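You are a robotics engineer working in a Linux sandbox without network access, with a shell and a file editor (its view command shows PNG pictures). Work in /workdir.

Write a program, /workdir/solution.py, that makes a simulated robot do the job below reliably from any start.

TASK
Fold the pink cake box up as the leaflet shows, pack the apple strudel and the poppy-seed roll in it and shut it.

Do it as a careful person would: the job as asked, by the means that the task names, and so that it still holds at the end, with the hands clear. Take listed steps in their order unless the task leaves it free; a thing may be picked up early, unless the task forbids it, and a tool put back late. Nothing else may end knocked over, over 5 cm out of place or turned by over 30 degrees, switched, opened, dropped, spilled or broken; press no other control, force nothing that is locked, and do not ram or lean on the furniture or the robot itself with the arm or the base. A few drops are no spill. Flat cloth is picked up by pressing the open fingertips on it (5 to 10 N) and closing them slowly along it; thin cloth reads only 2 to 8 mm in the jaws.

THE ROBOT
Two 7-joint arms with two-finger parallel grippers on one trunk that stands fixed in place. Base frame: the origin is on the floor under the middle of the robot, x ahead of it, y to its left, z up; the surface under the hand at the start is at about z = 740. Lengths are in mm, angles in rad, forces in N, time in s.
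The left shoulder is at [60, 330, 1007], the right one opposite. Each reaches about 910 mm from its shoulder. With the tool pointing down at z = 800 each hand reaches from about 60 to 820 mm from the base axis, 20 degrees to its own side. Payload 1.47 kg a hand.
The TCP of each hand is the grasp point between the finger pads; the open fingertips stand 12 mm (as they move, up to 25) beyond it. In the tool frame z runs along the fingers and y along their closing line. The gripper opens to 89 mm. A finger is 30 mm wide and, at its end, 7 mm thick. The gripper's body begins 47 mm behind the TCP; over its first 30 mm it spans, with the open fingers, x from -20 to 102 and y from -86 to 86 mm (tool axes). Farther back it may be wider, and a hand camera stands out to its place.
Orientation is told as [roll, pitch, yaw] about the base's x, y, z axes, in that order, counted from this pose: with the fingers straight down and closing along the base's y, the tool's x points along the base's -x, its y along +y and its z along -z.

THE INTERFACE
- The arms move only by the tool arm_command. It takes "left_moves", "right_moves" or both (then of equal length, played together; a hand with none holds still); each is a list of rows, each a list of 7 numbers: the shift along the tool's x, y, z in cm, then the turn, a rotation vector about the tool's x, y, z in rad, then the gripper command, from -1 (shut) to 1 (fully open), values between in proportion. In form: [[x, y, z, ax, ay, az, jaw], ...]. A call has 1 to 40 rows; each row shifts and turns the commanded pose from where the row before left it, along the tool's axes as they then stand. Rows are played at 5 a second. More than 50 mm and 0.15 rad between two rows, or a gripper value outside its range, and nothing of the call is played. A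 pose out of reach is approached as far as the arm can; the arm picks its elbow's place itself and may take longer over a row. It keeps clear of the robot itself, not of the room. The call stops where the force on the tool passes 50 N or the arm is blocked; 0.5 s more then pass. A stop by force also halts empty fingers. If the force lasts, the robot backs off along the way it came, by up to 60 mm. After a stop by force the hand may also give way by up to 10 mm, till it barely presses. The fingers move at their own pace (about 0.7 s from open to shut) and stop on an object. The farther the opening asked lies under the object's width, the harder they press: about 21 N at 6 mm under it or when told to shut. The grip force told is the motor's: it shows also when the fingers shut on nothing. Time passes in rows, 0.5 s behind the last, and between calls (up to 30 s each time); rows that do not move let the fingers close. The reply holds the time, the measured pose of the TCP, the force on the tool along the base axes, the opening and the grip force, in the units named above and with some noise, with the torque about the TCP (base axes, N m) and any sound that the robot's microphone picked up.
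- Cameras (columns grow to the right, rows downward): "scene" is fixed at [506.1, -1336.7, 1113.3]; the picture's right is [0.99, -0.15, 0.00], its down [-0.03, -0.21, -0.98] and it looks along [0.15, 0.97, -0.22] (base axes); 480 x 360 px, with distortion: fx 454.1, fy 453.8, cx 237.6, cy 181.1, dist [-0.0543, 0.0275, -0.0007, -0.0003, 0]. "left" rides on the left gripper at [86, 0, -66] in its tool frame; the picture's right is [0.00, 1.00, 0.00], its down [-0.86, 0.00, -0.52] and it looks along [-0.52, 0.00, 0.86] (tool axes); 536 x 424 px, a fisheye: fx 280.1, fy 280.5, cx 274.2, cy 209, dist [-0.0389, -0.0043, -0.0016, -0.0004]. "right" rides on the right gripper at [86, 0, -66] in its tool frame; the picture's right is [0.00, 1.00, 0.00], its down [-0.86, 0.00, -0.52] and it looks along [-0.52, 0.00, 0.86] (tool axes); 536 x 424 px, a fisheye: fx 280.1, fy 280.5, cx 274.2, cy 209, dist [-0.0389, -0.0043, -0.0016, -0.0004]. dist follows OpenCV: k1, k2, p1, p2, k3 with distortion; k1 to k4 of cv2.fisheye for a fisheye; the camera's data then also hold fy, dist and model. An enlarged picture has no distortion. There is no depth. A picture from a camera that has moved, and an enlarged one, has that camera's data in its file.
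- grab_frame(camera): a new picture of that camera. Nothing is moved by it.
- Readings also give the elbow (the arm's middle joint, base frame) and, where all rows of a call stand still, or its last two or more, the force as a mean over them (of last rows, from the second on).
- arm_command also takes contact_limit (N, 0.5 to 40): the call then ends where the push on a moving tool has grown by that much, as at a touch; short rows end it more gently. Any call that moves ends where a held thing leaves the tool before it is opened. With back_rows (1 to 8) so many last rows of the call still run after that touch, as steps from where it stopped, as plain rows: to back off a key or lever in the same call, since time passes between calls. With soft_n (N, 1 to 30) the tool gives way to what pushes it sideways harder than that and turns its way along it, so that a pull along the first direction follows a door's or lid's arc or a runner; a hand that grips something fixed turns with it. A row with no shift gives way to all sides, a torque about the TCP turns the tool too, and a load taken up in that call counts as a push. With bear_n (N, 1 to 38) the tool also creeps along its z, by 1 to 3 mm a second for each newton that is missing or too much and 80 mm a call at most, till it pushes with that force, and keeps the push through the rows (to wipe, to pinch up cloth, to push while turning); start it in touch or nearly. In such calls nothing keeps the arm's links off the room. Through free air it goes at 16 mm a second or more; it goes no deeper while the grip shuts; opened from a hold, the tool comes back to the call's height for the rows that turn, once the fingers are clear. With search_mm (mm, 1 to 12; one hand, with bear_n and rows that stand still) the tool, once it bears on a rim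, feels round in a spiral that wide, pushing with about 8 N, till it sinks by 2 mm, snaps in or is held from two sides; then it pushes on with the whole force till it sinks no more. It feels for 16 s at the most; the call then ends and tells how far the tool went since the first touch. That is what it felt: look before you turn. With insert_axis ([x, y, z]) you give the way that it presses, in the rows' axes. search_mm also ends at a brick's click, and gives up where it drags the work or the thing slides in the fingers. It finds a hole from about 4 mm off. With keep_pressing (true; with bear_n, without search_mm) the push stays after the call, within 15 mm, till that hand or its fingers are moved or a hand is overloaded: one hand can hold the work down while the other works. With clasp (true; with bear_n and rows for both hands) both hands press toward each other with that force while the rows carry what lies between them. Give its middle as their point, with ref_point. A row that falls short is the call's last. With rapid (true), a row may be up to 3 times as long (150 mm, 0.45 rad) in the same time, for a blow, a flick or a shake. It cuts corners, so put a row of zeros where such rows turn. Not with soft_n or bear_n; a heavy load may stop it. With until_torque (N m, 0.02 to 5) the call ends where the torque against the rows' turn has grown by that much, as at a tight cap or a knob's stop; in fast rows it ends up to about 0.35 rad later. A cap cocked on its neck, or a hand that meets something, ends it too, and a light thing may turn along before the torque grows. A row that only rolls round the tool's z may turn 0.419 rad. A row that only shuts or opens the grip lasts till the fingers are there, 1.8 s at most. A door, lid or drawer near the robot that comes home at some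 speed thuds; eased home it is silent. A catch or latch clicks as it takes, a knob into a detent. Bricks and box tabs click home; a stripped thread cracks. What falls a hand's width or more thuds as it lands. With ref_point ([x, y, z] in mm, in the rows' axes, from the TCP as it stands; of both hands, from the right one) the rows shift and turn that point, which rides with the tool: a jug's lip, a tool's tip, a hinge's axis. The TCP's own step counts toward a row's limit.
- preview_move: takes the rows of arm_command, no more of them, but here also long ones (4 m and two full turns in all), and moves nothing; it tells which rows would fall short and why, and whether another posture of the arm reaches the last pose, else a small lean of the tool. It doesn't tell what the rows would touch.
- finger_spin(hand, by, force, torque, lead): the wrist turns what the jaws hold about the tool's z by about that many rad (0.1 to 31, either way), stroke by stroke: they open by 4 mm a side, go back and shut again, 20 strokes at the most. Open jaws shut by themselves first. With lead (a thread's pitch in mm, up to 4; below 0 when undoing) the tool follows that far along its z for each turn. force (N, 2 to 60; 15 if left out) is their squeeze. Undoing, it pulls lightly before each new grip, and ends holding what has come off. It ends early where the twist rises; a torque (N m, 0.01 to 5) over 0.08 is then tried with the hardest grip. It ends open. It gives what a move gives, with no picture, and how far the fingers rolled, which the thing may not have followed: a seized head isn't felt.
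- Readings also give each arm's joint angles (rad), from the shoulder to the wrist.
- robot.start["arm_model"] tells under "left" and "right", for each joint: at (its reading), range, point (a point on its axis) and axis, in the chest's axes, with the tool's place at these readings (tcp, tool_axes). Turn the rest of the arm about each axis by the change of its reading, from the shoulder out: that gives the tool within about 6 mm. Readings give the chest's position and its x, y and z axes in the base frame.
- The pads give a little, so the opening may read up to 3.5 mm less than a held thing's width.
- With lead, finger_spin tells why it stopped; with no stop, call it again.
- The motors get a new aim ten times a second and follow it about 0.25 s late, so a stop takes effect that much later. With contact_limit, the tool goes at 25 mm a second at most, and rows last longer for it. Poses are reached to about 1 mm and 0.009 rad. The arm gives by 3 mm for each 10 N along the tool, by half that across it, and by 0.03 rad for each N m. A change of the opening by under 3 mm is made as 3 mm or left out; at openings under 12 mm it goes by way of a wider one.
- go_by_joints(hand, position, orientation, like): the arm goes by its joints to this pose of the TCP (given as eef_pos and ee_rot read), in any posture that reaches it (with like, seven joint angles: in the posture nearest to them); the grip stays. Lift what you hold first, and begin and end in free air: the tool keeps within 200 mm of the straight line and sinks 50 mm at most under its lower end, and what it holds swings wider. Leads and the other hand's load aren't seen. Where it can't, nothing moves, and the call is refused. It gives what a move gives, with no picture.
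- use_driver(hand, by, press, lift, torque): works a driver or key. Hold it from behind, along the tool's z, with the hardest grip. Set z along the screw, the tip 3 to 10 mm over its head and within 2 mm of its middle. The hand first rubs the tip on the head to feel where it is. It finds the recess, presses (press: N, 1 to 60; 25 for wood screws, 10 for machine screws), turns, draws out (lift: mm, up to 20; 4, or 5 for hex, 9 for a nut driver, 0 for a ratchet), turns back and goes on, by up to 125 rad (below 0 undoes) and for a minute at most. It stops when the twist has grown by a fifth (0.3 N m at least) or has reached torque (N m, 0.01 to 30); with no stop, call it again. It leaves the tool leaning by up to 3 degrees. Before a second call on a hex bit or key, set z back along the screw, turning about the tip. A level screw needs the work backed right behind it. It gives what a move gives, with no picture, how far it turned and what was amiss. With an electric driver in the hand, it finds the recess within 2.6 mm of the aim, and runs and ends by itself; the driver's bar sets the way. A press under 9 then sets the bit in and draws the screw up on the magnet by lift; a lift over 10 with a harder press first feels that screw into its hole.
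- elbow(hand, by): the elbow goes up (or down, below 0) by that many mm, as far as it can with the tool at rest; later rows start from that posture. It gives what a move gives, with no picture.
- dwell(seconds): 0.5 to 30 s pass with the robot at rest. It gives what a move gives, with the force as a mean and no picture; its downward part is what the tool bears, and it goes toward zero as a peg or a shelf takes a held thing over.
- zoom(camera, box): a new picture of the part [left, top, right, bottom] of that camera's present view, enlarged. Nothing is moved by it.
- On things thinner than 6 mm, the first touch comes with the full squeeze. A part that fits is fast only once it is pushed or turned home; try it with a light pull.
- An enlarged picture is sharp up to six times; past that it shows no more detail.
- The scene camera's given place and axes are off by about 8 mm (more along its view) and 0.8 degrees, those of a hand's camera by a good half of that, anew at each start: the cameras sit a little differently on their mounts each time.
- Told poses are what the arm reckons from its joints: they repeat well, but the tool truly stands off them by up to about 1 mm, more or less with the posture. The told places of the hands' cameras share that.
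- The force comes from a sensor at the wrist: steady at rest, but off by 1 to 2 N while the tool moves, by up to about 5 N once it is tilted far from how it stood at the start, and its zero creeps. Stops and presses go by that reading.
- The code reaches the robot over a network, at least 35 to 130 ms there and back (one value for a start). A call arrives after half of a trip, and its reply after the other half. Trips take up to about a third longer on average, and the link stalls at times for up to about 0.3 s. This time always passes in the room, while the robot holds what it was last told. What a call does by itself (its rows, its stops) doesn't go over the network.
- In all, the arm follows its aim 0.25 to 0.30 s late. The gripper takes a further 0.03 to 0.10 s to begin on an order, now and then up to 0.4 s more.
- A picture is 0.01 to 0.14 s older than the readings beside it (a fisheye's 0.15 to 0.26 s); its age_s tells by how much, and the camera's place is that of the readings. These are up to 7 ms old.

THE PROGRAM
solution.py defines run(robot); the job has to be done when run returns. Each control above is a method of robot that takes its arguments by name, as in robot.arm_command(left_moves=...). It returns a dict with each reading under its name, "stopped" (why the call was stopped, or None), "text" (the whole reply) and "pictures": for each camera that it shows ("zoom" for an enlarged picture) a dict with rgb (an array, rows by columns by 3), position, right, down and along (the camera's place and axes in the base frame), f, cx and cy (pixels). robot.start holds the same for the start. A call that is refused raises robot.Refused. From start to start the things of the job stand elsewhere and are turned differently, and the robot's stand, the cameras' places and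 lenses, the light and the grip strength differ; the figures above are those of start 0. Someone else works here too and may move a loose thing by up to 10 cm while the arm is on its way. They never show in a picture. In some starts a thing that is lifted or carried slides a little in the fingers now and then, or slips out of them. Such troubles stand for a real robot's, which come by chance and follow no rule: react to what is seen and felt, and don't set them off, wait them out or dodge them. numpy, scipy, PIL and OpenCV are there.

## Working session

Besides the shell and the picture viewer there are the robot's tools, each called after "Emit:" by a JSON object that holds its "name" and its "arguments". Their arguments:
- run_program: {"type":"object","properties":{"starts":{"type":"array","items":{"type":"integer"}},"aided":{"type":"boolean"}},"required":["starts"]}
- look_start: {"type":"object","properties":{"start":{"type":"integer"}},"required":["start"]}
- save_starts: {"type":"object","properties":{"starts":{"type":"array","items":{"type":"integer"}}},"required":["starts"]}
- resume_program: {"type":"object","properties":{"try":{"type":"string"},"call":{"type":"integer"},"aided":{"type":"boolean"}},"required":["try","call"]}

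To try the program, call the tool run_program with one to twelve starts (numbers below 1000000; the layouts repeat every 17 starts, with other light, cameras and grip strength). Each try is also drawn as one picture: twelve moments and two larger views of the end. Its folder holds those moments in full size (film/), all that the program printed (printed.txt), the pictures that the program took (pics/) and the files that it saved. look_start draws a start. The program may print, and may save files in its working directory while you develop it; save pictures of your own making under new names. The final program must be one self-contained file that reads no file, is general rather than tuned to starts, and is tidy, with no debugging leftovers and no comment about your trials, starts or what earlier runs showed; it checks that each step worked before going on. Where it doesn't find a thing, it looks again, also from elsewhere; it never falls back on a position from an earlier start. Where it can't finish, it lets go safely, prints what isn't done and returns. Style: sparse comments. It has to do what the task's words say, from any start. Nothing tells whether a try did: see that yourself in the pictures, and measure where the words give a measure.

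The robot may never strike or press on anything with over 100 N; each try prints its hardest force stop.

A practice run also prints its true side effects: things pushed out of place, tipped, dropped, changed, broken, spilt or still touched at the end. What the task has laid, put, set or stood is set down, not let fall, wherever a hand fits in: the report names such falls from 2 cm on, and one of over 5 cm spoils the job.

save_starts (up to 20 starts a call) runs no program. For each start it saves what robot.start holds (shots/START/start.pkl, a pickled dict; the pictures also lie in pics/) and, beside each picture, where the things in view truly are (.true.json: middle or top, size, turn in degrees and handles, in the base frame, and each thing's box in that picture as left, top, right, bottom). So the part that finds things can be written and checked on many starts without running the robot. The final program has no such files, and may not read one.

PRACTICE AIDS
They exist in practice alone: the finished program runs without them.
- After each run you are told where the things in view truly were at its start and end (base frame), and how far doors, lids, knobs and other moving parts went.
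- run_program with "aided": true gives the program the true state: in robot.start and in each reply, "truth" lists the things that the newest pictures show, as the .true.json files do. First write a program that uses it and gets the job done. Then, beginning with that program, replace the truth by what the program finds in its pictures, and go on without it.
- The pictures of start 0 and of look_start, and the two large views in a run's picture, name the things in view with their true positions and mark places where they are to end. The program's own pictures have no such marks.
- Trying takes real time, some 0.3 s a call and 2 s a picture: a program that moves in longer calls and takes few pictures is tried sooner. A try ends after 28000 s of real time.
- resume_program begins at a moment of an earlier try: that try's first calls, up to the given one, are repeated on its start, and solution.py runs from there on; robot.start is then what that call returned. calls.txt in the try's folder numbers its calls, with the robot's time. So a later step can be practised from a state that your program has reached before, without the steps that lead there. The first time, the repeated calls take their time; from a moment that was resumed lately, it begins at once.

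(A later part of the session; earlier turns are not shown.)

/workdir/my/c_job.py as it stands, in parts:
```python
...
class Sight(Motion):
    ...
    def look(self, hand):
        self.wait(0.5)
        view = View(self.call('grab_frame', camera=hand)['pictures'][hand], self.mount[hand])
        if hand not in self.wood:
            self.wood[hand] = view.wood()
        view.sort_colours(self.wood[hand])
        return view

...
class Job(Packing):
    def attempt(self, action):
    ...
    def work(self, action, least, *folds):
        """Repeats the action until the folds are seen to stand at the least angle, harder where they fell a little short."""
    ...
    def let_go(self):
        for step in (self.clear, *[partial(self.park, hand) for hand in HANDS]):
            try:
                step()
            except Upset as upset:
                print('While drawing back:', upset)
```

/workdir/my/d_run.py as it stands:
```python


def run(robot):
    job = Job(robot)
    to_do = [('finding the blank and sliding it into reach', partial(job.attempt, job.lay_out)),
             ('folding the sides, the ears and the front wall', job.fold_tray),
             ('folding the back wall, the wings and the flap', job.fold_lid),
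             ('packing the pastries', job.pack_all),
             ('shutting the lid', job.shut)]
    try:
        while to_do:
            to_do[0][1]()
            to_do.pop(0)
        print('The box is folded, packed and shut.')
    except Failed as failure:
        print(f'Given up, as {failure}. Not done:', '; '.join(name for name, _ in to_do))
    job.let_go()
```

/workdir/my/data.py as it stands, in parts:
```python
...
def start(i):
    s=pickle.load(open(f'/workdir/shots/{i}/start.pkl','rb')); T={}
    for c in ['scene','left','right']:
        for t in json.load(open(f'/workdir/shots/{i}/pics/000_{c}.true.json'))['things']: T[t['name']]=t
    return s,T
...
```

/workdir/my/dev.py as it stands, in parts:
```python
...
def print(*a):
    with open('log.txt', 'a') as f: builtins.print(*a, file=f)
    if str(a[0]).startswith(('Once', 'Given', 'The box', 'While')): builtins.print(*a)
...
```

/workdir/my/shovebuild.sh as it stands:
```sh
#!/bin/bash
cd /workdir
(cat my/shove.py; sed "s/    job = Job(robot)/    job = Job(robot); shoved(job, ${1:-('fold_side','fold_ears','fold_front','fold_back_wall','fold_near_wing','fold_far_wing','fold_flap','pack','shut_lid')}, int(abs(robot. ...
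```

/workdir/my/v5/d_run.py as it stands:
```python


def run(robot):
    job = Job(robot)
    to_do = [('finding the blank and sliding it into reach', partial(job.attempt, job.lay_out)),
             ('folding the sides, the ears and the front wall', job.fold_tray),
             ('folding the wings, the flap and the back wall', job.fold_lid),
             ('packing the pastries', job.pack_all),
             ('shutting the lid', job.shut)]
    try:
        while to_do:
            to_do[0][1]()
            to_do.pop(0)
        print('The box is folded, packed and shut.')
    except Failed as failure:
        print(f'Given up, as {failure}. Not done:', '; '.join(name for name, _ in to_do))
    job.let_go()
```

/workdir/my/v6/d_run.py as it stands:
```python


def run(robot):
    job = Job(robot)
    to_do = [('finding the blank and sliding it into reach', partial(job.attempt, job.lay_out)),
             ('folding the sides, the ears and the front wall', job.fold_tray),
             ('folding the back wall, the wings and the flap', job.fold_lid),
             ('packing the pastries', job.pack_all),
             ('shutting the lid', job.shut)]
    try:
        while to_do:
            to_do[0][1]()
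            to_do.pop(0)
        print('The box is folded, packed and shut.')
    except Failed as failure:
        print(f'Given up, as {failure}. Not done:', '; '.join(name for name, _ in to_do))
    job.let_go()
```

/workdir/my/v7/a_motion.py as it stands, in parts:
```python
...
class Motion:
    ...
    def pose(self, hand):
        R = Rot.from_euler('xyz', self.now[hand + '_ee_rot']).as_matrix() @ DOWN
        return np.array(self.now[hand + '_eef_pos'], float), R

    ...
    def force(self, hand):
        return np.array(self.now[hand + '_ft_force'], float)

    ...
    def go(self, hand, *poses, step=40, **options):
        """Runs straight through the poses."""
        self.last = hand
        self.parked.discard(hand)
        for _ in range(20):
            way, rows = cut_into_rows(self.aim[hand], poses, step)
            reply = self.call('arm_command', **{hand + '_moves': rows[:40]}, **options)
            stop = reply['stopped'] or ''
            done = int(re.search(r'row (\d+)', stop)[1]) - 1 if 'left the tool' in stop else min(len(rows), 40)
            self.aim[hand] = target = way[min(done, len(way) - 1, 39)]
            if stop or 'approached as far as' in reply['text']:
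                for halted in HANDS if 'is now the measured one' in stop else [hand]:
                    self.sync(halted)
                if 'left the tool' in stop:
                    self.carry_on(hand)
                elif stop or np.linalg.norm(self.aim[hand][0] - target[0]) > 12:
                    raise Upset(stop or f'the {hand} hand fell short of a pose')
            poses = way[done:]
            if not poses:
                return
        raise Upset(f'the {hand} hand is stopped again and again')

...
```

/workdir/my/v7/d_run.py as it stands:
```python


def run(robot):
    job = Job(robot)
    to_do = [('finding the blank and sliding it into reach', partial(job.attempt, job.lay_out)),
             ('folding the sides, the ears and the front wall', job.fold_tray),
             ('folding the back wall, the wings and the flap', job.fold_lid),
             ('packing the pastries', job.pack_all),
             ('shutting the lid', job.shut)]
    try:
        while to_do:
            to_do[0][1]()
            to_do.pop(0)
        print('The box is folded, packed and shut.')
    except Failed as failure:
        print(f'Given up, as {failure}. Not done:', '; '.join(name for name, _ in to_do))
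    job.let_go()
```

View /workdir/runs/093_start211/film.png

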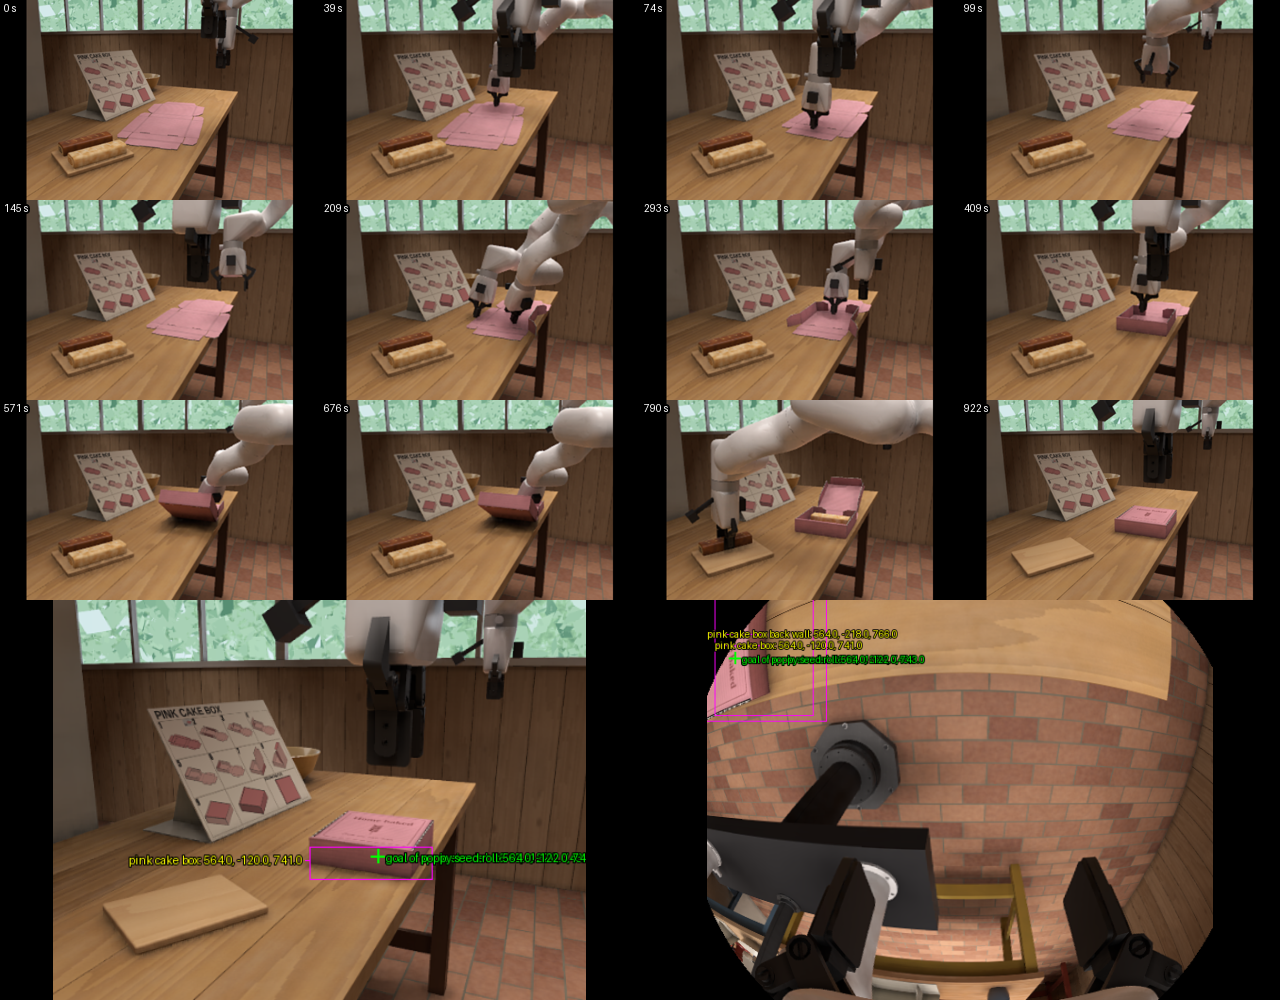

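```bash
cd /workdir; ls runs/093_start211; grep -n -i -E "stop" runs/093_start211/calls.txt | cut -c1-300 | head; head -3 runs/093_start211/calls.txt | cut -c1-300
```

```text
calls.txt
film
film.png
pics
printed.txt
solution.py
1 3.2 s go_by_joints
2 7.4 s go_by_joints
3 8.4 s dwell
```

```bash
cd /workdir; cat runs/093_start211/printed.txt; awk '{print $1,$2,$4}' runs/093_start211/calls.txt | sed 's/arm_command/a/; s/go_by_joints/J/; s/grab_frame/G/; s/dwell/d/' | awk '{printf "%s", ($3=="G"||$3=="J")?" "$1":"$3"("int($2)")":$3}' | fold -w 200; echo; echo; awk '{print $1,$2,$4}' runs/093_start210/calls.txt | sed 's/arm_command/a/; s/go_by_joints/J/; s/grab_frame/G/; s/dwell/d/' | awk '{printf "%s", ($3=="G"||$3=="J")?" "$1":"$3"("int($2)")":$3}' | fold -w 200; cat my/dev.py
```

```text
Once more: stopped in row 2 (left hand): the force on the tool passed its limit at 50 N (the readings are from after the stop); the commanded pose is now the measured one
The box is folded, packed and shut.
 1:J(3) 2:J(7)d 4:G(8) 5:J(10) 6:J(13)d 8:G(14) 9:J(17)d 11:G(18) 12:J(22)d 14:G(23) 15:J(27)d 17:G(28) 18:J(32)aaaaa 24:J(45)ad 27:G(48) 28:J(50)aaaaa 34:J(62)ad 37:G(64) 38:J(68)aaaaa 44:J(80)ad 47:
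G(83) 48:J(85) 49:J(88)d 51:G(89) 52:J(92)d 54:G(94) 55:J(98)d 57:G(99) 58:J(103) 59:J(105)d 61:G(106) 62:J(109)a 64:J(112)aaaaad 71:G(122)aaaa 76:J(132) 77:J(135)ad 80:G(137) 81:J(140)d 83:G(141) 84:
J(145)a 86:J(149)aaaad 92:G(158)aaaaadaa 101:J(182) 102:J(184)ad 105:G(187) 106:J(188)d 108:G(189) 109:J(193)a 111:J(198)aaad 116:G(205)aaaadaa 124:J(229) 125:J(232)ad 128:G(235) 129:J(237)d 131:G(238
) 132:J(243)a 134:J(246)aaad 139:G(253)aaaaaaaa 148:J(274) 149:J(277)ad 152:G(280) 153:J(282) 154:J(284) 155:J(286)aaaad 161:G(295)aaaaaaaa 170:J(316) 171:J(318)ad 174:G(321) 175:J(323) 176:J(326) 177
:J(329)aaaad 183:G(337)aaaaaaaaaaaaaaaaaa 202:J(374) 203:J(376)ad 206:G(379) 207:J(381)d 209:G(382) 210:J(387)aaaaa 216:J(399)ad 219:G(402) 220:J(405)aaaaa 226:J(417)ad 229:G(420) 230:J(423)aaaaa 236:
J(434)ad 239:G(436) 240:J(439) 241:J(441) 242:J(445)aaaad 248:G(453)aadaa 254:J(472)aa 257:J(477)ad 260:G(480) 261:J(482)d 263:G(483) 264:J(489)aaa 268:J(506)ad 271:G(515)aaaadaa 279:J(538)aa 282:J(54
6)ad 285:G(550) 286:J(551)d 288:G(552) 289:J(557) 290:J(559)aaa 294:J(576)aad 298:G(585)aaaadaa 306:J(608)aa 309:J(614) 310:J(616)ad 313:G(619) 314:J(621)d 316:G(622) 317:J(627) 318:J(629)aa 321:J(644
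)aad 325:G(652)aaaaadaa 334:J(675)aa 337:J(681) 338:J(684)ad 341:G(687) 342:J(689)d 344:G(690) 345:J(694)d 347:G(695) 348:J(696)d 350:G(697) 351:J(702)d 353:G(703) 354:J(706) 355:J(709)ad 358:G(712) 3
59:J(715)aad 363:G(718)aaaddddaad 374:G(734)aaaaadaa 383:J(748) 384:J(750)d 386:G(751) 387:J(754) 388:J(757)ad 391:G(760) 392:J(763) 393:J(766)d 395:G(767) 396:J(771) 397:J(773)d 399:G(774) 400:J(777)
aad 404:G(780)aaaddddaad 415:G(798)aaaaadaa 424:J(812) 425:J(814)d 427:G(815) 428:J(818) 429:J(821)ad 432:G(823) 433:J(825) 434:J(827)d 436:G(829) 437:J(832)a 439:J(836)aaad 444:G(844)aaaaaaaaaaaaadaa
aa 463:J(904) 464:J(905)ad 467:G(908) 468:J(910)d 470:G(911) 471:J(916)d 473:G(917)a 475:J(921)

 1:J(3) 2:J(7)d 4:G(8) 5:J(10) 6:J(13)d 8:G(14) 9:J(17)d 11:G(19) 12:J(21)d 14:G(22) 15:J(26)d 17:G(27) 18:J(33)aaaaa 24:J(45)ad 27:G(48) 28:J(51)aaaaa 34:J(62)ad 37:G(65) 38:J(69)aaaaa 44:J(81)ad 47:
G(84) 48:J(86) 49:J(88)d 51:G(89) 52:J(92)d 54:G(93) 55:J(98)d 57:G(99) 58:J(103) 59:J(106)d 61:G(107) 62:J(110)a 64:J(113)aaaad 70:G(122)aaaaadaa 79:J(147) 80:J(149)ad 83:G(153) 84:J(154)d 86:G(156) 
87:J(159)a 89:J(162)aaad 94:G(170)aaaadaa 102:J(193) 103:J(196)ad 106:G(199) 107:J(201)d 109:G(202) 110:J(206)a 112:J(209)aaad 117:G(216)aaaaaaaa 126:J(237) 127:J(240)ad 130:G(243) 131:J(245) 132:J(24
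8) 133:J(251)aaaad 139:G(260)aaaaaaaa 148:J(281) 149:J(283)ad 152:G(286) 153:J(288) 154:J(290) 155:J(293)aaaaad 162:G(303)aaaaaaaaaaaaaaaaaaaaa 184:J(345) 185:J(347)ad 188:G(350) 189:J(352)d 191:G(353
) 192:J(357)aaaaa 198:J(370)ad 201:G(372) 202:J(376)aaaaa 208:J(388)ad 211:G(390) 212:J(394) 213:J(396) 214:J(400)aaaaad 221:G(409)aadaa 227:J(427)aa 230:J(432)ad 233:G(435) 234:J(437)d 236:G(438) 237
:J(443)aaaa 242:J(461)ad 245:G(470)aaaadaa 253:J(492)aa 256:J(500)ad 259:G(503) 260:J(505)d 262:G(506) 263:J(510) 264:J(513)aa 267:J(530)aad 271:G(538)aaaadaa 279:J(562)aa 282:J(569) 283:J(572)ad 286:
G(575) 287:J(577)d 289:G(578) 290:J(582) 291:J(585)aa 294:J(600)aad 298:G(609)aaaaadaa 307:J(631)aa 310:J(638) 311:J(640)ad 314:G(643) 315:J(645)d 317:G(646) 318:J(651)d 320:G(652) 321:J(654)d 323:G(6
55) 324:J(660)d 326:G(661) 327:J(665) 328:J(667)ad 331:G(669) 332:J(673)aad 336:G(677)aaaddddaaddddad 352:G(698)aaaaadaa 361:J(713) 362:J(716)d 364:G(717) 365:J(721) 366:J(723)ad 369:G(727) 370:J(729)
 371:J(732)d 373:G(733) 374:J(737) 375:J(739)d 377:G(740) 378:J(743)aad 382:G(747)aaaddddaadaa 395:J(768) 396:J(771)d 398:G(772) 399:J(776) 400:J(777)ad 403:G(780) 404:J(783)aad 408:G(786)aaaddddaad 4
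19:G(803)aaaddddaadaa 432:J(821) 433:J(824)d 435:G(825) 436:J(829) 437:J(831)ad 440:G(834) 441:J(836) 442:J(839)d 444:G(840) 445:J(844)a 447:J(848)aaad 452:G(856)aaaaaaaaaaaaadaaaa 471:J(916) 472:J(91
8)ad 475:G(921) 476:J(923)d 478:G(924) 479:J(929)d 481:G(930)a 483:J(934)

# ---- development only ----
from PIL import Image
import builtins
def print(*a):
    with open('log.txt', 'a') as f: builtins.print(*a, file=f)
    if str(a[0]).startswith(('Once', 'Given', 'The box', 'While')): builtins.print(*a)
np.set_printoptions(precision=1, suppress=True, linewidth=200)
MODEL = {'left': {'at': [0.67108, -0.30072, -0.26512, 2.22599, -0.08343, 1.20794, -2.69461], 'range': [[-3.05433, 3.05433], [-2.02458, 2.05949], [-3.05433, 3.05433], [-0.05236, 3.15905], [-3.05433, 3.05433], [-1.65806, 3.10669], [-3.05433, 3.05433]], 'point': [[60.0, 330.0, 0.0], [60.0, 330.0, 0.0], [-8.0, 384.0, 279.9], [38.5, 364.6, 294.9], [354.7, 220.2, 245.4], [354.7, 220.2, 245.4], [423.3, 187.4, 148.3]], 'axis': [[0.0, 0.0, -1.0], [0.6218, 0.7832, 0.0], [0.2319, -0.1841, -0.9551], [0.4041, 0.9114, -0.0776], [-0.843, 0.404, 0.3553], [0.4323, 0.9017, 0.0004], [0.0002, -0.0005, 1.0]], 'slides': [False, False, False, False, False, False, False], 'tcp': [423.2, 187.5, -1.5], 'tool_axes': [[-1.0, 0.0, 0.0002], [0.0, 1.0, 0.0005], [-0.0002, 0.0005, -1.0]]}, 'right': {'at': [1.39155, -0.5681, -0.7957, 2.07939, -0.39567, 1.48772, -2.42793], 'range': [[-3.05433, 3.05433], [-2.02458, 2.05949], [-3.05433, 3.05433], [-0.05236, 3.15905], [-3.05433, 3.05433], [-1.65806, 3.10669], [-3.05433, 3.05433]], 'point': [[60.0, -330.0, 0.0], [60.0, -330.0, 0.0], [31.9, -485.1, 247.0], [74.3, -461.3, 266.7], [356.0, -256.2, 310.1], [356.0, -256.2, 310.1], [413.5, -206.3, 213.2]], 'axis': [[0.0, 0.0, 1.0], [-0.984, 0.1783, 0.0], [-0.0959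, -0.5294, 0.8429], [-0.5813, 0.7172, 0.3843], [0.7525, 0.6535, -0.0816], [-0.6557, 0.755, 0.0002], [0.001, 0.0011, -1.0]], 'slides': [False, False, False, False, False, False, False], 'tcp': [413.7, -206.1, 63.4], 'tool_axes': [[-1.0, -0.0015, -0.001], [-0.0015, 1.0, 0.0011], [0.001, 0.0011, -1.0]]}}
TRUTH = {}
_note = Motion.note
def _dev_note(self, reply):
    for t in reply.get('truth') or []:
        TRUTH[t['name'].replace('pink cake box ', '')] = t
    extra = [l for l in reply.get('text', '').split('\n') if 'approached' in l or 'clear of' in l]
    if extra: print('  !', extra[0][:230], [np.round(reply[h + '_joint angles'], 2).tolist() for h in HANDS if extra[0].startswith(h)])
    if reply.get('stopped'): print('  STOP', str(reply['stopped'])[:200])
    for l in reply.get('text', '').split('\n'):
        if any(w in l for w in ('sound', 'click', 'heard', 'thud', 'crack')): print('  SOUND', l[:150])
    return _note(self, reply)
Motion.note = _dev_note
def angles():
    b = TRUTH.get('pink cake box')
    if not b: return ''
    if not hasattr(angles, 'last'): angles.last = {}
    new = {n: round(t['now']) for n, t in TRUTH.items() if 'now' in t}
    changed = [n for n in new if abs(new[n] - angles.last.get(n, 0)) > 1]
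    angles.last.update({n: new[n] for n in changed})
    short = lambda n: n.replace('right', 'R').replace('left', 'L').replace('front', 'f').replace('back', 'b').replace(' ', '')
    return ' '.join(f"{short(n)}={t['now']:.0f}" for n, t in TRUTH.items() if n in changed) + f" |{b['centre'][0]:.0f} {b['centre'][1]:.0f} {(b['yaw'] + 360) % 360 - 180:.0f}" + (f" z={b['centre'][2]} tilt={b['tilt']}" if b['tilt'] or b['centre'][2] > 742 else '')
def dbg(job, label, hand=None, *more):
    s = ''
    if hand:
        p, _ = job.pose(hand); B = job.box.R
        s = f"p={B.T @ (p - job.box.origin)} e={B.T @ (p - job.aim[hand][0])} F={B.T @ job.force(hand)} w={job.width(hand)}"
    print(f"{job.now['time']:.0f}", label, s, *more, angles())

import pickle, time as _time
NAMES = {n: n.replace('near', 'right').replace('far', 'left').replace('wing', 'lid wing').replace('flap', 'lid flap') for n in Box.PANELS}
def true_box(T=None):
    T = T or TRUTH
    if 'pink cake box' not in T: return None
    b = T['pink cake box']; box = Box(*b['centre'][:2], (b['yaw'] + 360) % 360 - 180)
    for n, m in NAMES.items():
        if m in T and 'now' in T[m]: box.angles[n] = T[m]['now'] if abs(T[m]['now']) > 0.3 else 0.0
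    if b.get('tilt'): box.origin = box.at(0, 96.5 * (1 - cos(b['tilt'])), 0)
    return box
LOG = {'n': 0, 'calls': 0}
_look = Sight.look
def _dev_look(self, hand):
    view = _look(self, hand)
    LOG['n'] += 1
    import traceback
    who = '_'.join(f.name for f in traceback.extract_stack()[:-1] if f.name not in ('run', '<module>', 'work', 'attempt', 'watch', 'ready', '<lambda>') and f.filename == _look.__code__.co_filename and not f.name.startswith('_dev'))
    pickle.dump(dict(picture=view.lens, hand=hand, mount=self.mount[hand].copy(), wood=self.wood[hand], truth=dict(TRUTH), fresh=[t['name'] for t in self.now.get('truth') or []], who=who,
                     on_back=self.box.on_back, box=(self.box.origin, self.box.yaw, dict(self.box.angles)), pastries=[(p.name, p.origin, p.yaw) for p in self.pastries], time=self.now['time']), open(f"v{LOG['n']:03d}.pkl", 'wb'))
    return view
Sight.look = _dev_look
_fit = fit
def fit(thing, views, loose=None, mounts=(), **k):
    r = _fit(thing, views, loose, mounts, **k)
    if loose is None and not mounts and not k and isinstance(thing, Box): return r
    s = f"    v{LOG['n']} {thing.name[:5]} share={r[0]:.2f} doubt={r[1]:.1f}"
    if isinstance(thing, Box):
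        t = true_box()
        s += f" err={np.r_[thing.origin[:2] - t.origin[:2], thing.yaw - t.yaw]}" if t else f" at={np.r_[thing.origin[:2], thing.yaw]}"
        if loose: s += ' ' + ' '.join(f"{n}={a:.0f}" + (f"/{t.angles[n]:.0f}" if t else '') for n, a in thing.angles.items() if (abs(a - t.angles[n]) > 4 if t else abs(a - fit.last.get(n, 0)) > 3))
        if loose: fit.last = dict(thing.angles)
        if len(mounts): s += f" mount={mounts[0]}"
    elif thing.name in TRUTH:
        t = TRUTH[thing.name]; s += f" err={thing.origin + 15 * Z - t['centre']} {(thing.yaw - t['yaw']) % 180 - 90:.0f}"
    else: s += f" at={thing.origin} {thing.yaw:.0f}"
    print(s)
    return r
fit.last = {}
def save_state(job, name):
    pickle.dump({k: getattr(job, k, None) for k in ('mount', 'wood', 'edge')} | dict(on_back=job.box.on_back, locked=job.locked, box=(job.box.origin, job.box.yaw, job.box.angles), goal=job.goal.origin,
                pastries=[(p.name, p.origin, p.yaw) for p in job.pastries]), open(name + '.state', 'wb'))
def make(robot, state=None):
    robot.start.setdefault('arm_model', MODEL)
    robot.start.setdefault('chest position', [0, 0, 1007.1])
    job = Job(robot); job.note({'text': '', **robot.start})
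    if state:
        d = pickle.loads(state)
        job.mount, job.wood, job.edge, job.goal = d['mount'], d['wood'], d['edge'], Frame(*d['goal'][:2], 0)
        job.box.origin, job.box.yaw, job.box.angles = d['box']; job.box.on_back = d.get('on_back', False); job.locked = d.get('locked', False)
        job.pastries = [Pastry(n, o[0], o[1], y, o[2]) for n, o, y in d['pastries']]
    return job

_inspect = Sight.inspect
def _dev_inspect(self, *a, **k):
    _inspect(self, *a, **k)
    if hasattr(self, 'goal'): save_state(self, f"t{self.now['time']:07.1f}")
Sight.inspect = _dev_inspect
```

```bash
cd /workdir; cat <<'E' | my/build.sh
def run(robot):
    job = Job(robot)
    job.attempt(job.lay_out)
    go = job.go
    def logged(hand, *p, **k):
        try: return go(hand, *p, **k)
        finally: print('   go', hand, len(p), 'L', job.force('left'), job.pose('left')[0] - job.aim['left'][0], 'R', job.force('right'), np.round(job.now['left_joint angles'], 2).tolist())
    job.go = logged
    job.work(partial(job.fold_side, 'near'), 80, ['near side'])
    job.let_go()
E
```

```text
(no output)
```

Emit:
{"name": "run_program", "arguments": {"starts": [211], "aided": true}}

```text
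start 211: the program ran to its end; ended at 163 s after 87 calls; force stops 0; side effects: none; picture: runs/094_start211/film.png
truly, at the start (base frame, mm): pink cake box middle [645.0, -90.0, 741.0], turned -171.0 degrees; apple strudel middle [701.0, 250.0, 769.0], turned -29.0 degrees; pink cake box inside top [645.0, -91.0, 743.0], turned -171.0 degrees; poppy-seed roll middle [774.0, 209.0, 769.0], turned -29.0 degrees; pink cake box right side middle [531.0, -107.0, 741.0], turned to 0.0 degrees (shut 90.0, open 0.0); pink cake box right back ear middle [549.0, -226.0, 741.0], turned to 0.0 degrees (shut 90.0, open 0.0); pink cake box right front ear middle [512.0, 14.0, 741.0], turned to -0.0 degrees (shut 90.0, open 0.0); pink cake box back wall middle [663.0, -209.0, 741.0], turned to -0.0 degrees (shut 90.0, open 0.0); pink cake box front wall middle [627.0, 30.0, 741.0], turned to -0.0 degrees (shut 90.0, open 0.0); pink cake box right lid wing middle [577.0, -343.0, 741.0], turned to 0.0 degrees (shut 90.0, open 0.0); pink cake box wall top middle [622.0, 57.0, 741.0], turned to -0.0 degrees (shut 90.0, open 0.0); pink cake box inner wall middle [618.0, 83.0, 741.0], turned to 0.0 degrees (shut 90.0, open 0.0); pink cake box lid middle [681.0, -323.0, 741.0], turned to 0.0 degrees (shut 90.0, open 0.0); pink cake box left side middle [759.0, -72.0, 741.0], turned to 0.0 degrees (shut 90.0, open 0.0); pink cake box left back ear middle [777.0, -191.0, 741.0], turned to 0.0 degrees (shut 90.0, open 0.0); pink cake box left front ear middle [741.0, 49.0, 741.0], turned to -0.0 degrees (shut 90.0, open 0.0)
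truly, at the end (base frame, mm): pink cake box middle [575.0, -196.0, 741.0], turned -180.0 degrees; apple strudel middle [701.0, 250.0, 769.0], turned -29.0 degrees; pink cake box inside top [575.0, -198.0, 743.0], turned -180.0 degrees; poppy-seed roll middle [774.0, 209.0, 769.0], turned -29.0 degrees; pink cake box right lid wing middle [470.0, -436.0, 742.0], turned to 0.3 degrees (shut 90.0, open 0.0); pink cake box lid flap middle [576.0, -543.0, 742.0], turned to 0.2 degrees (shut 90.0, open 0.0); pink cake box lid middle [576.0, -432.0, 741.0], turned to 0.0 degrees (shut 90.0, open 0.0); pink cake box right back ear middle [468.0, -311.0, 766.0], turned to -36.4 degrees (shut 90.0, open 0.0); pink cake box back wall middle [575.0, -317.0, 741.0], turned to -0.0 degrees (shut 90.0, open 0.0); pink cake box left lid wing middle [681.0, -435.0, 742.0], turned to 0.3 degrees (shut 90.0, open 0.0); pink cake box right side middle [484.0, -196.0, 766.0], turned to 91.0 degrees (shut 90.0, open 0.0)
truly, parts that move: pink cake box right side turns from 90 (shut) to 0 (open) degrees: 0 at the start, 0 to 157.8 on the way, 91 at the end; pink cake box right back ear turns from 90 (shut) to 0 (open) degrees: 0 at the start, -68.8 to 0.2 on the way, -36.4 at the end; pink cake box right front ear turns from 90 (shut) to 0 (open) degrees: -0 at the start, -68.8 to 0.1 on the way, -36.4 at the end; pink cake box back wall turns from 90 (shut) to 0 (open) degrees: -0 at the start, -0 to 0.1 on the way, -0 at the end; pink cake box front wall turns from 90 (shut) to 0 (open) degrees: -0 at the start, -0 to 0.1 on the way, 0.1 at the end; pink cake box right lid wing turns from 90 (shut) to 0 (open) degrees: 0 at the start, 0 to 0.3 on the way, 0.3 at the end; pink cake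 box wall top turns from 90 (shut) to 0 (open) degrees: -0 at the start, -0 to 0.2 on the way, 0.2 at the end; pink cake box inner wall turns from 90 (shut) to 0 (open) degrees: 0 at the start, 0 to 0 on the way, 0 at the end
```

```bash
cd /workdir; cat runs/094_start211/log.txt | cut -c1-220 | tail -32; sed -n 60,80p runs/093_start211/calls.txt; sed -n 60,80p runs/094_start211/calls.txt
```

```text
    v2 apple share=0.98 doubt=1.9 err=[ 1.5 -0.1  0. ] -0
    v2 poppy share=0.98 doubt=1.9 err=[ 2.  -1.7  0. ] -1
    v5 pink  share=1.00 doubt=1.1 err=[ 1.5  0.1 -0.4] mount=[-0.4 -2.3  5.5 -0.1 -0.3  0. ]
42 dragged p=[-134.6 -365.4   27.3] e=[4.1 1.  6. ] F=[2.8 1.6 6.8] w=0.0  |606 -168 0
    v6 pink  share=1.01 doubt=0.7 err=[ 1.5  0.3 -0.5]
59 dragged p=[ -37.6 -306.2   27.3] e=[3.  1.5 5.3] F=[2.5 1.1 5.1] w=0.0  |591 -191 -4
    v7 pink  share=0.95 doubt=0.7 err=[ 1.7 -0.1  0.4]
77 dragged p=[-32.1 119.5  27.9] e=[3.9 1.1 6.3] F=[3.4 0.6 7. ] w=0.0  |573 -195 -1
    v8 pink  share=0.98 doubt=0.7 err=[ 1.4 -0.6 -0.4]
    v11 pink  share=0.97 doubt=1.1 err=[ 1.4  1.  -0.6] mount=[-0.6  3.3 -4.   0.  -0.2 -0. ]
    v12 pink  share=0.99 doubt=0.7 err=[ 1.4 -0.5 -0.3]
   go right 2 L [-0.1  0.2  0.1] [-0.1  0.3  0.1] R [ 0.2 -0.6  0.2] [-0.14, -0.46, -0.01, 2.3, -0.0, 1.3, -0.14]
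   go left 2 L [0.1 0.5 0.2] [ 0.1 -0.2  0.5] R [ 0.5 -0.3  0. ] [0.72, 0.68, 0.0, 1.45, -0.01, 0.57, 0.0]
   go left 2 L [0.1 0.1 0.3] [-0.1  0.   0.5] R [ 0.4 -0.5 -0.1] [0.72, 0.77, 0.01, 1.48, -0.01, 0.45, 0.01]
   go left 1 L [-0.1  0.1  0.3] [-0.1 -0.1 -0.1] R [ 0.3 -0.5  0. ] [0.72, 0.88, 0.01, 1.48, -0.02, 0.35, 0.01]
   go left 5 L [ 5.5  1.7 23.2] [10.5 -3.5 26.4] R [ 0.2 -0.5 -0.1] [0.72, 0.89, 0.0, 1.46, -0.02, 0.37, 0.02]
126 hold p=[32.4 42.7 30.4] e=[10.6 -3.3 26.4] F=[ 5.5  1.8 23.2] w=0.0  |572 -196 -1
    v13 pink  share=1.01 doubt=1.1 err=[ 1.5  1.  -0.5]
   go right 8 L [ 5.2  1.7 24.5] [10.5 -3.4 26.4] R [-11.7   1.1  -0.5] [0.72, 0.89, 0.01, 1.46, -0.02, 0.36, 0.01]
130 catch p=[-143.7   23.5   26.5] e=[-9.6  1.5 -3.2] F=[-11.7   0.8  -0.5] w=0.0 3.3  |572 -196 -1
   go right 2 L [ 6.   1.  23.7] [11.4 -3.4 26.3] R [-16.4  -0.8   1.7] [0.71, 0.9, 0.01, 1.46, -0.02, 0.36, 0.01]
131 catch p=[-141.4   22.4   26.1] e=[-11.6   1.   -3.9] F=[-16.4  -1.2   1.7] w=0.0 -1.4  |574 -196 -1
   go right 11 L [ 7.7  0.2 22.9] [12.4 -3.2 26.3] R [-10.4  -1.4   8.5] [0.71, 0.9, 0.01, 1.46, -0.02, 0.36, 0.01]
134 pried p=[-115.9   21.8   67.1] e=[-4.8  0.1  1.2] F=[-10.4  -1.7   8.5] w=0.0 6.7 Rside=60 |576 -196 -1
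   go right 4 L [ 7.4  0.4 22.9] [12.4 -3.2 26.3] R [ 0.3 -0.5  0.1] [0.71, 0.9, 0.01, 1.46, -0.02, 0.36, 0.01]
   go right 16 L [ 8.3 -0.6 22.1] [12.5 -3.  26.3] R [-12.7   1.2  22.4] [0.71, 0.9, 0.01, 1.46, -0.02, 0.36, 0.01]
144 over p=[-51.4 -40.5  44.5] e=[0.7 2.  4.1] F=[-2.8  2.6  8.1] w=0.0 Rfear=-69 Rside=158 Rbear=-69 |576 -196 0
   go right 4 L [ 6.8  0.6 23.4] [12.3 -3.1 26.3] R [ 0.2 -0.1  0. ] [0.71, 0.9, 0.01, 1.46, -0.02, 0.36, 0.01]
   go left 3 L [ 0.   0.  -0.3] [-0.1  0.7 -0.4] R [ 0.4 -0.2 -0.1] [0.71, 0.68, 0.02, 1.45, -0.02, 0.57, 0.01]
   go right 2 L [0.1 0.4 0.2] [0.  0.4 0.3] R [ 0.3 -0.2 -0.6] [-0.14, -0.46, -0.01, 2.3, -0.0, 1.3, -0.14]
    v15 pink  share=0.99 doubt=0.5 err=[ 1.1 -0.7  0.2] 
60 106.4 s dwell
61 106.5 s grab_frame
62 109.0 s go_by_joints
63 110.6 s arm_command
64 112.7 s go_by_joints
65 114.3 s arm_command
66 115.5 s arm_command
67 118.4 s arm_command
68 120.0 s arm_command
69 121.3 s arm_command
70 122.3 s dwell
71 122.4 s grab_frame
72 125.4 s arm_command
73 126.5 s arm_command
74 128.2 s arm_command
75 130.6 s arm_command
76 132.7 s go_by_joints
77 135.1 s go_by_joints
78 136.7 s arm_command
79 137.8 s dwell
80 137.9 s grab_frame
60 109.2 s dwell
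61 109.3 s grab_frame
62 111.9 s go_by_joints
63 114.3 s arm_command
64 117.2 s go_by_joints
65 119.6 s arm_command
66 121.0 s arm_command
67 123.9 s arm_command
68 125.5 s arm_command
69 126.6 s dwell
70 126.7 s grab_frame
71 129.6 s arm_command
72 130.6 s arm_command
73 133.5 s arm_command
74 134.9 s arm_command
75 138.9 s arm_command
76 144.5 s dwell
77 146.9 s arm_command
78 148.5 s arm_command
79 150.7 s go_by_joints
80 153.8 s go_by_joints
```

```bash
cd /workdir; cat <<'E' | my/build.sh
def run(robot):
    builtins.print(robot.start['text'][:1800])
E
```

```text
(no output)
```

Emit:
{"name": "resume_program", "arguments": {"try": "093_start211", "call": 73, "aided": true}}

```text
start 211: the program ran to its end; ended at 127 s after 0 calls; force stops 1, the hardest at 50 N; side effects: cake box is still touched; picture: runs/095_start211/film.png
truly, at the start (base frame, mm): pink cake box middle [645.0, -90.0, 741.0], turned -171.0 degrees; apple strudel middle [701.0, 250.0, 769.0], turned -29.0 degrees; pink cake box inside top [645.0, -91.0, 743.0], turned -171.0 degrees; poppy-seed roll middle [774.0, 209.0, 769.0], turned -29.0 degrees; pink cake box right side middle [531.0, -107.0, 741.0], turned to 0.0 degrees (shut 90.0, open 0.0); pink cake box right back ear middle [549.0, -226.0, 741.0], turned to 0.0 degrees (shut 90.0, open 0.0); pink cake box right front ear middle [512.0, 14.0, 741.0], turned to -0.0 degrees (shut 90.0, open 0.0); pink cake box back wall middle [663.0, -209.0, 741.0], turned to -0.0 degrees (shut 90.0, open 0.0); pink cake box front wall middle [627.0, 30.0, 741.0], turned to -0.0 degrees (shut 90.0, open 0.0); pink cake box right lid wing middle [577.0, -343.0, 741.0], turned to 0.0 degrees (shut 90.0, open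 0.0); pink cake box wall top middle [622.0, 57.0, 741.0], turned to -0.0 degrees (shut 90.0, open 0.0); pink cake box inner wall middle [618.0, 83.0, 741.0], turned to 0.0 degrees (shut 90.0, open 0.0); pink cake box lid middle [681.0, -323.0, 741.0], turned to 0.0 degrees (shut 90.0, open 0.0); pink cake box left side middle [759.0, -72.0, 741.0], turned to 0.0 degrees (shut 90.0, open 0.0); pink cake box left back ear middle [777.0, -191.0, 741.0], turned to 0.0 degrees (shut 90.0, open 0.0); pink cake box left front ear middle [741.0, 49.0, 741.0], turned to -0.0 degrees (shut 90.0, open 0.0)
truly, at the end (base frame, mm): pink cake box middle [571.0, -198.0, 741.0], turned 180.0 degrees; apple strudel middle [701.0, 250.0, 769.0], turned -29.0 degrees; pink cake box inside top [571.0, -199.0, 743.0], turned 180.0 degrees; poppy-seed roll middle [774.0, 209.0, 769.0], turned -29.0 degrees; pink cake box right side middle [455.0, -197.0, 742.0], turned to 0.1 degrees (shut 90.0, open 0.0); pink cake box front wall middle [572.0, -77.0, 742.0], turned to 0.3 degrees (shut 90.0, open 0.0); pink cake box left side middle [687.0, -199.0, 742.0], turned to 0.2 degrees (shut 90.0, open 0.0); pink cake box right front ear middle [456.0, -74.0, 742.0], turned to 0.0 degrees (shut 90.0, open 0.0); pink cake box wall top middle [572.0, -50.0, 742.0], turned to 0.1 degrees (shut 90.0, open 0.0); pink cake box left front ear middle [687.0, -76.0, 742.0], turned to 0.2 degrees (shut 90.0, open 0.0); pink cake box inner wall middle [572.0, -23.0, 742.0], turned to 0.0 degrees (shut 90.0, open 0.0); pink cake box right back ear middle [455.0, -317.0, 742.0], turned to 0.3 degrees (shut 90.0, open 0.0); pink cake box back wall middle [570.0, -318.0, 741.0], turned to 0.0 degrees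 (shut 90.0, open 0.0); pink cake box left back ear middle [685.0, -319.0, 742.0], turned to 0.2 degrees (shut 90.0, open 0.0); pink cake box right lid wing middle [463.0, -436.0, 742.0], turned to 0.3 degrees (shut 90.0, open 0.0); pink cake box lid middle [569.0, -434.0, 741.0], turned to -0.0 degrees (shut 90.0, open 0.0)
truly, parts that move: pink cake box right side turns from 90 (shut) to 0 (open) degrees: 0 at the start, 0 to 0.1 on the way, 0.1 at the end; pink cake box right back ear turns from 90 (shut) to 0 (open) degrees: 0 at the start, 0 to 0.3 on the way, 0.3 at the end; pink cake box right front ear turns from 90 (shut) to 0 (open) degrees: -0 at the start, -0 to -0 on the way, 0 at the end; pink cake box back wall turns from 90 (shut) to 0 (open) degrees: -0 at the start, -0 to 0.1 on the way, 0 at the end; pink cake box front wall turns from 90 (shut) to 0 (open) degrees: -0 at the start, -0 to 0.3 on the way, 0.3 at the end; pink cake box right lid wing turns from 90 (shut) to 0 (open) degrees: 0 at the start, 0 to 0.4 on the way, 0.3 at the end; pink cake box wall top turns from 90 (shut) to 0 (open) degrees: -0 at the start, -0 to 0.1 on the way, 0.1 at the end; pink cake box inner wall turns from 90 (shut) to 0 (open) degrees: 0 at the start, 0 to 0 on the way, 0 at the end
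time: 126.5
left_eef_pos: [601.1, -154.3, 771.0]
left_ee_rot: [0.0, 0.431, 2.412]
left_ft_force: [-0.3, 0.2, 1.6]
left_wrist_torque: [0.04, 0.07, 0.0]
left_gripper_width: 0.0
left_finger_force: 21.2
left_joint angles: [0.717, 0.878, 0.014, 1.491, -0.03, 0.344, 0.021]
left_elbow: [255.0, 159.0, 1154.1]
right_eef_pos: [427.3, -171.5, 765.9]
right_ee_rot: [0.101, -0.26, 1.517]
right_ft_force: [0.4, -0.3, -0.1]
right_wrist_torque: [0.05, 0.06, 0.0]
right_gripper_width: 0.0
right_finger_force: 19.8
right_joint angles: [0.182, 0.197, 0.14, 2.484, 0.522, 0.524, 1.468]
right_elbow: [165.0, -303.1, 1283.9]
right joints allow a turn about the tool's z of: [1.571, -5.585]
chest position: [0.0, 0.3, 1006.9]
chest axes: [[1.0, 0.0, 0.0], [0.0, 1.0, 0.0], [0.0, 0.0, 1.0]]
stops so far: 1, the hardest at 50 N
stopped in row 2 (left hand): the force on the tool passed its limit at 50 N (the readings are from after the stop); the commanded pose is now the measured one
```

Emit:
{"name": "resume_program", "arguments": {"try": "093_start211", "call": 72, "aided": true}}

```text
start 211: the program ran to its end; ended at 125 s after 0 calls; force stops 0; side effects: cake box is still touched; cake box right side is still touched; picture: runs/096_start211/film.png
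truly, at the start (base frame, mm): pink cake box middle [645.0, -90.0, 741.0], turned -171.0 degrees; apple strudel middle [701.0, 250.0, 769.0], turned -29.0 degrees; pink cake box inside top [645.0, -91.0, 743.0], turned -171.0 degrees; poppy-seed roll middle [774.0, 209.0, 769.0], turned -29.0 degrees; pink cake box right side middle [531.0, -107.0, 741.0], turned to 0.0 degrees (shut 90.0, open 0.0); pink cake box right back ear middle [549.0, -226.0, 741.0], turned to 0.0 degrees (shut 90.0, open 0.0); pink cake box right front ear middle [512.0, 14.0, 741.0], turned to -0.0 degrees (shut 90.0, open 0.0); pink cake box back wall middle [663.0, -209.0, 741.0], turned to -0.0 degrees (shut 90.0, open 0.0); pink cake box front wall middle [627.0, 30.0, 741.0], turned to -0.0 degrees (shut 90.0, open 0.0); pink cake box right lid wing middle [577.0, -343.0, 741.0], turned to 0.0 degrees (shut 90.0, open 0.0); pink cake box wall top middle [622.0, 57.0, 741.0], turned to -0.0 degrees (shut 90.0, open 0.0); pink cake box inner wall middle [618.0, 83.0, 741.0], turned to 0.0 degrees (shut 90.0, open 0.0); pink cake box lid middle [681.0, -323.0, 741.0], turned to 0.0 degrees (shut 90.0, open 0.0); pink cake box left side middle [759.0, -72.0, 741.0], turned to 0.0 degrees (shut 90.0, open 0.0); pink cake box left back ear middle [777.0, -191.0, 741.0], turned to 0.0 degrees (shut 90.0, open 0.0); pink cake box left front ear middle [741.0, 49.0, 741.0], turned to -0.0 degrees (shut 90.0, open 0.0)
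truly, at the end (base frame, mm): pink cake box middle [566.0, -197.0, 741.0], turned 179.0 degrees; apple strudel middle [701.0, 250.0, 769.0], turned -29.0 degrees; pink cake box inside top [566.0, -199.0, 743.0], turned 179.0 degrees; poppy-seed roll middle [774.0, 209.0, 769.0], turned -29.0 degrees; pink cake box right side middle [451.0, -195.0, 741.0], turned to -0.0 degrees (shut 90.0, open 0.0); pink cake box front wall middle [568.0, -76.0, 741.0], turned to 0.0 degrees (shut 90.0, open 0.0); pink cake box left side middle [682.0, -199.0, 742.0], turned to 0.1 degrees (shut 90.0, open 0.0); pink cake box right front ear middle [453.0, -73.0, 741.0], turned to 0.0 degrees (shut 90.0, open 0.0); pink cake box wall top middle [569.0, -49.0, 742.0], turned to 0.1 degrees (shut 90.0, open 0.0); pink cake box left front ear middle [684.0, -77.0, 742.0], turned to 0.1 degrees (shut 90.0, open 0.0); pink cake box inner wall middle [569.0, -22.0, 742.0], turned to 0.0 degrees (shut 90.0, open 0.0); pink cake box right back ear middle [449.0, -315.0, 741.0], turned to 0.0 degrees (shut 90.0, open 0.0); pink cake box back wall middle [564.0, -318.0, 742.0], turned to 0.1 degrees (shut 90.0, open 0.0); pink cake box left back ear middle [680.0, -319.0, 742.0], turned to 0.0 degrees (shut 90.0, open 0.0); pink cake box right lid wing middle [457.0, -435.0, 742.0], turned to 0.3 degrees (shut 90.0, open 0.0); pink cake box lid middle [562.0, -433.0, 742.0], turned to -0.1 degrees (shut 90.0, open 0.0)
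truly, parts that move: pink cake box right side turns from 90 (shut) to 0 (open) degrees: 0 at the start, 0 to 0.1 on the way, -0 at the end; pink cake box right back ear turns from 90 (shut) to 0 (open) degrees: 0 at the start, 0 to 0 on the way, 0 at the end; pink cake box right front ear turns from 90 (shut) to 0 (open) degrees: -0 at the start, -0 to -0 on the way, 0 at the end; pink cake box back wall turns from 90 (shut) to 0 (open) degrees: -0 at the start, -0 to 0.1 on the way, 0.1 at the end; pink cake box front wall turns from 90 (shut) to 0 (open) degrees: -0 at the start, -0 to -0 on the way, 0 at the end; pink cake box right lid wing turns from 90 (shut) to 0 (open) degrees: 0 at the start, 0 to 0.4 on the way, 0.3 at the end; pink cake box wall top turns from 90 (shut) to 0 (open) degrees: -0 at the start, -0 to 0.1 on the way, 0.1 at the end; pink cake box inner wall turns from 90 (shut) to 0 (open) degrees: 0 at the start, 0 to 0 on the way, 0 at the end
time: 125.4
left_eef_pos: [600.3, -154.6, 770.4]
left_ee_rot: [0.002, 0.428, 2.414]
left_ft_force: [5.1, 0.9, 25.8]
left_wrist_torque: [0.04, -0.08, -0.01]
left_gripper_width: 0.0
left_finger_force: 20.8
left_joint angles: [0.717, 0.881, 0.016, 1.484, -0.026, 0.351, 0.019]
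left_elbow: [255.0, 159.0, 1153.1]
right_eef_pos: [424.7, -169.9, 765.5]
right_ee_rot: [0.098, -0.26, 1.524]
right_ft_force: [-12.2, 1.4, 0.2]
right_wrist_torque: [0.01, 0.31, -0.04]
right_gripper_width: 0.0
right_finger_force: 19.7
right_joint angles: [0.183, 0.194, 0.145, 2.491, 0.524, 0.517, 1.466]
right_elbow: [164.0, -303.1, 1283.9]
right joints allow a turn about the tool's z of: [1.571, -5.585]
chest position: [-0.5, 0.2, 1006.9]
chest axes: [[1.0, 0.0, 0.0007], [0.0, 1.0, -0.0002], [-0.0007, 0.0002, 1.0]]
```

```bash
cd /workdir; my/shovebuild.sh; tail -22 solution.py | head -8
```

```text
                    job.confirm = late
                else: shove(job.box)
            return action(*a)
        setattr(job, name, wrapped)
    for name in names: wrap(name)


def run(robot):
```

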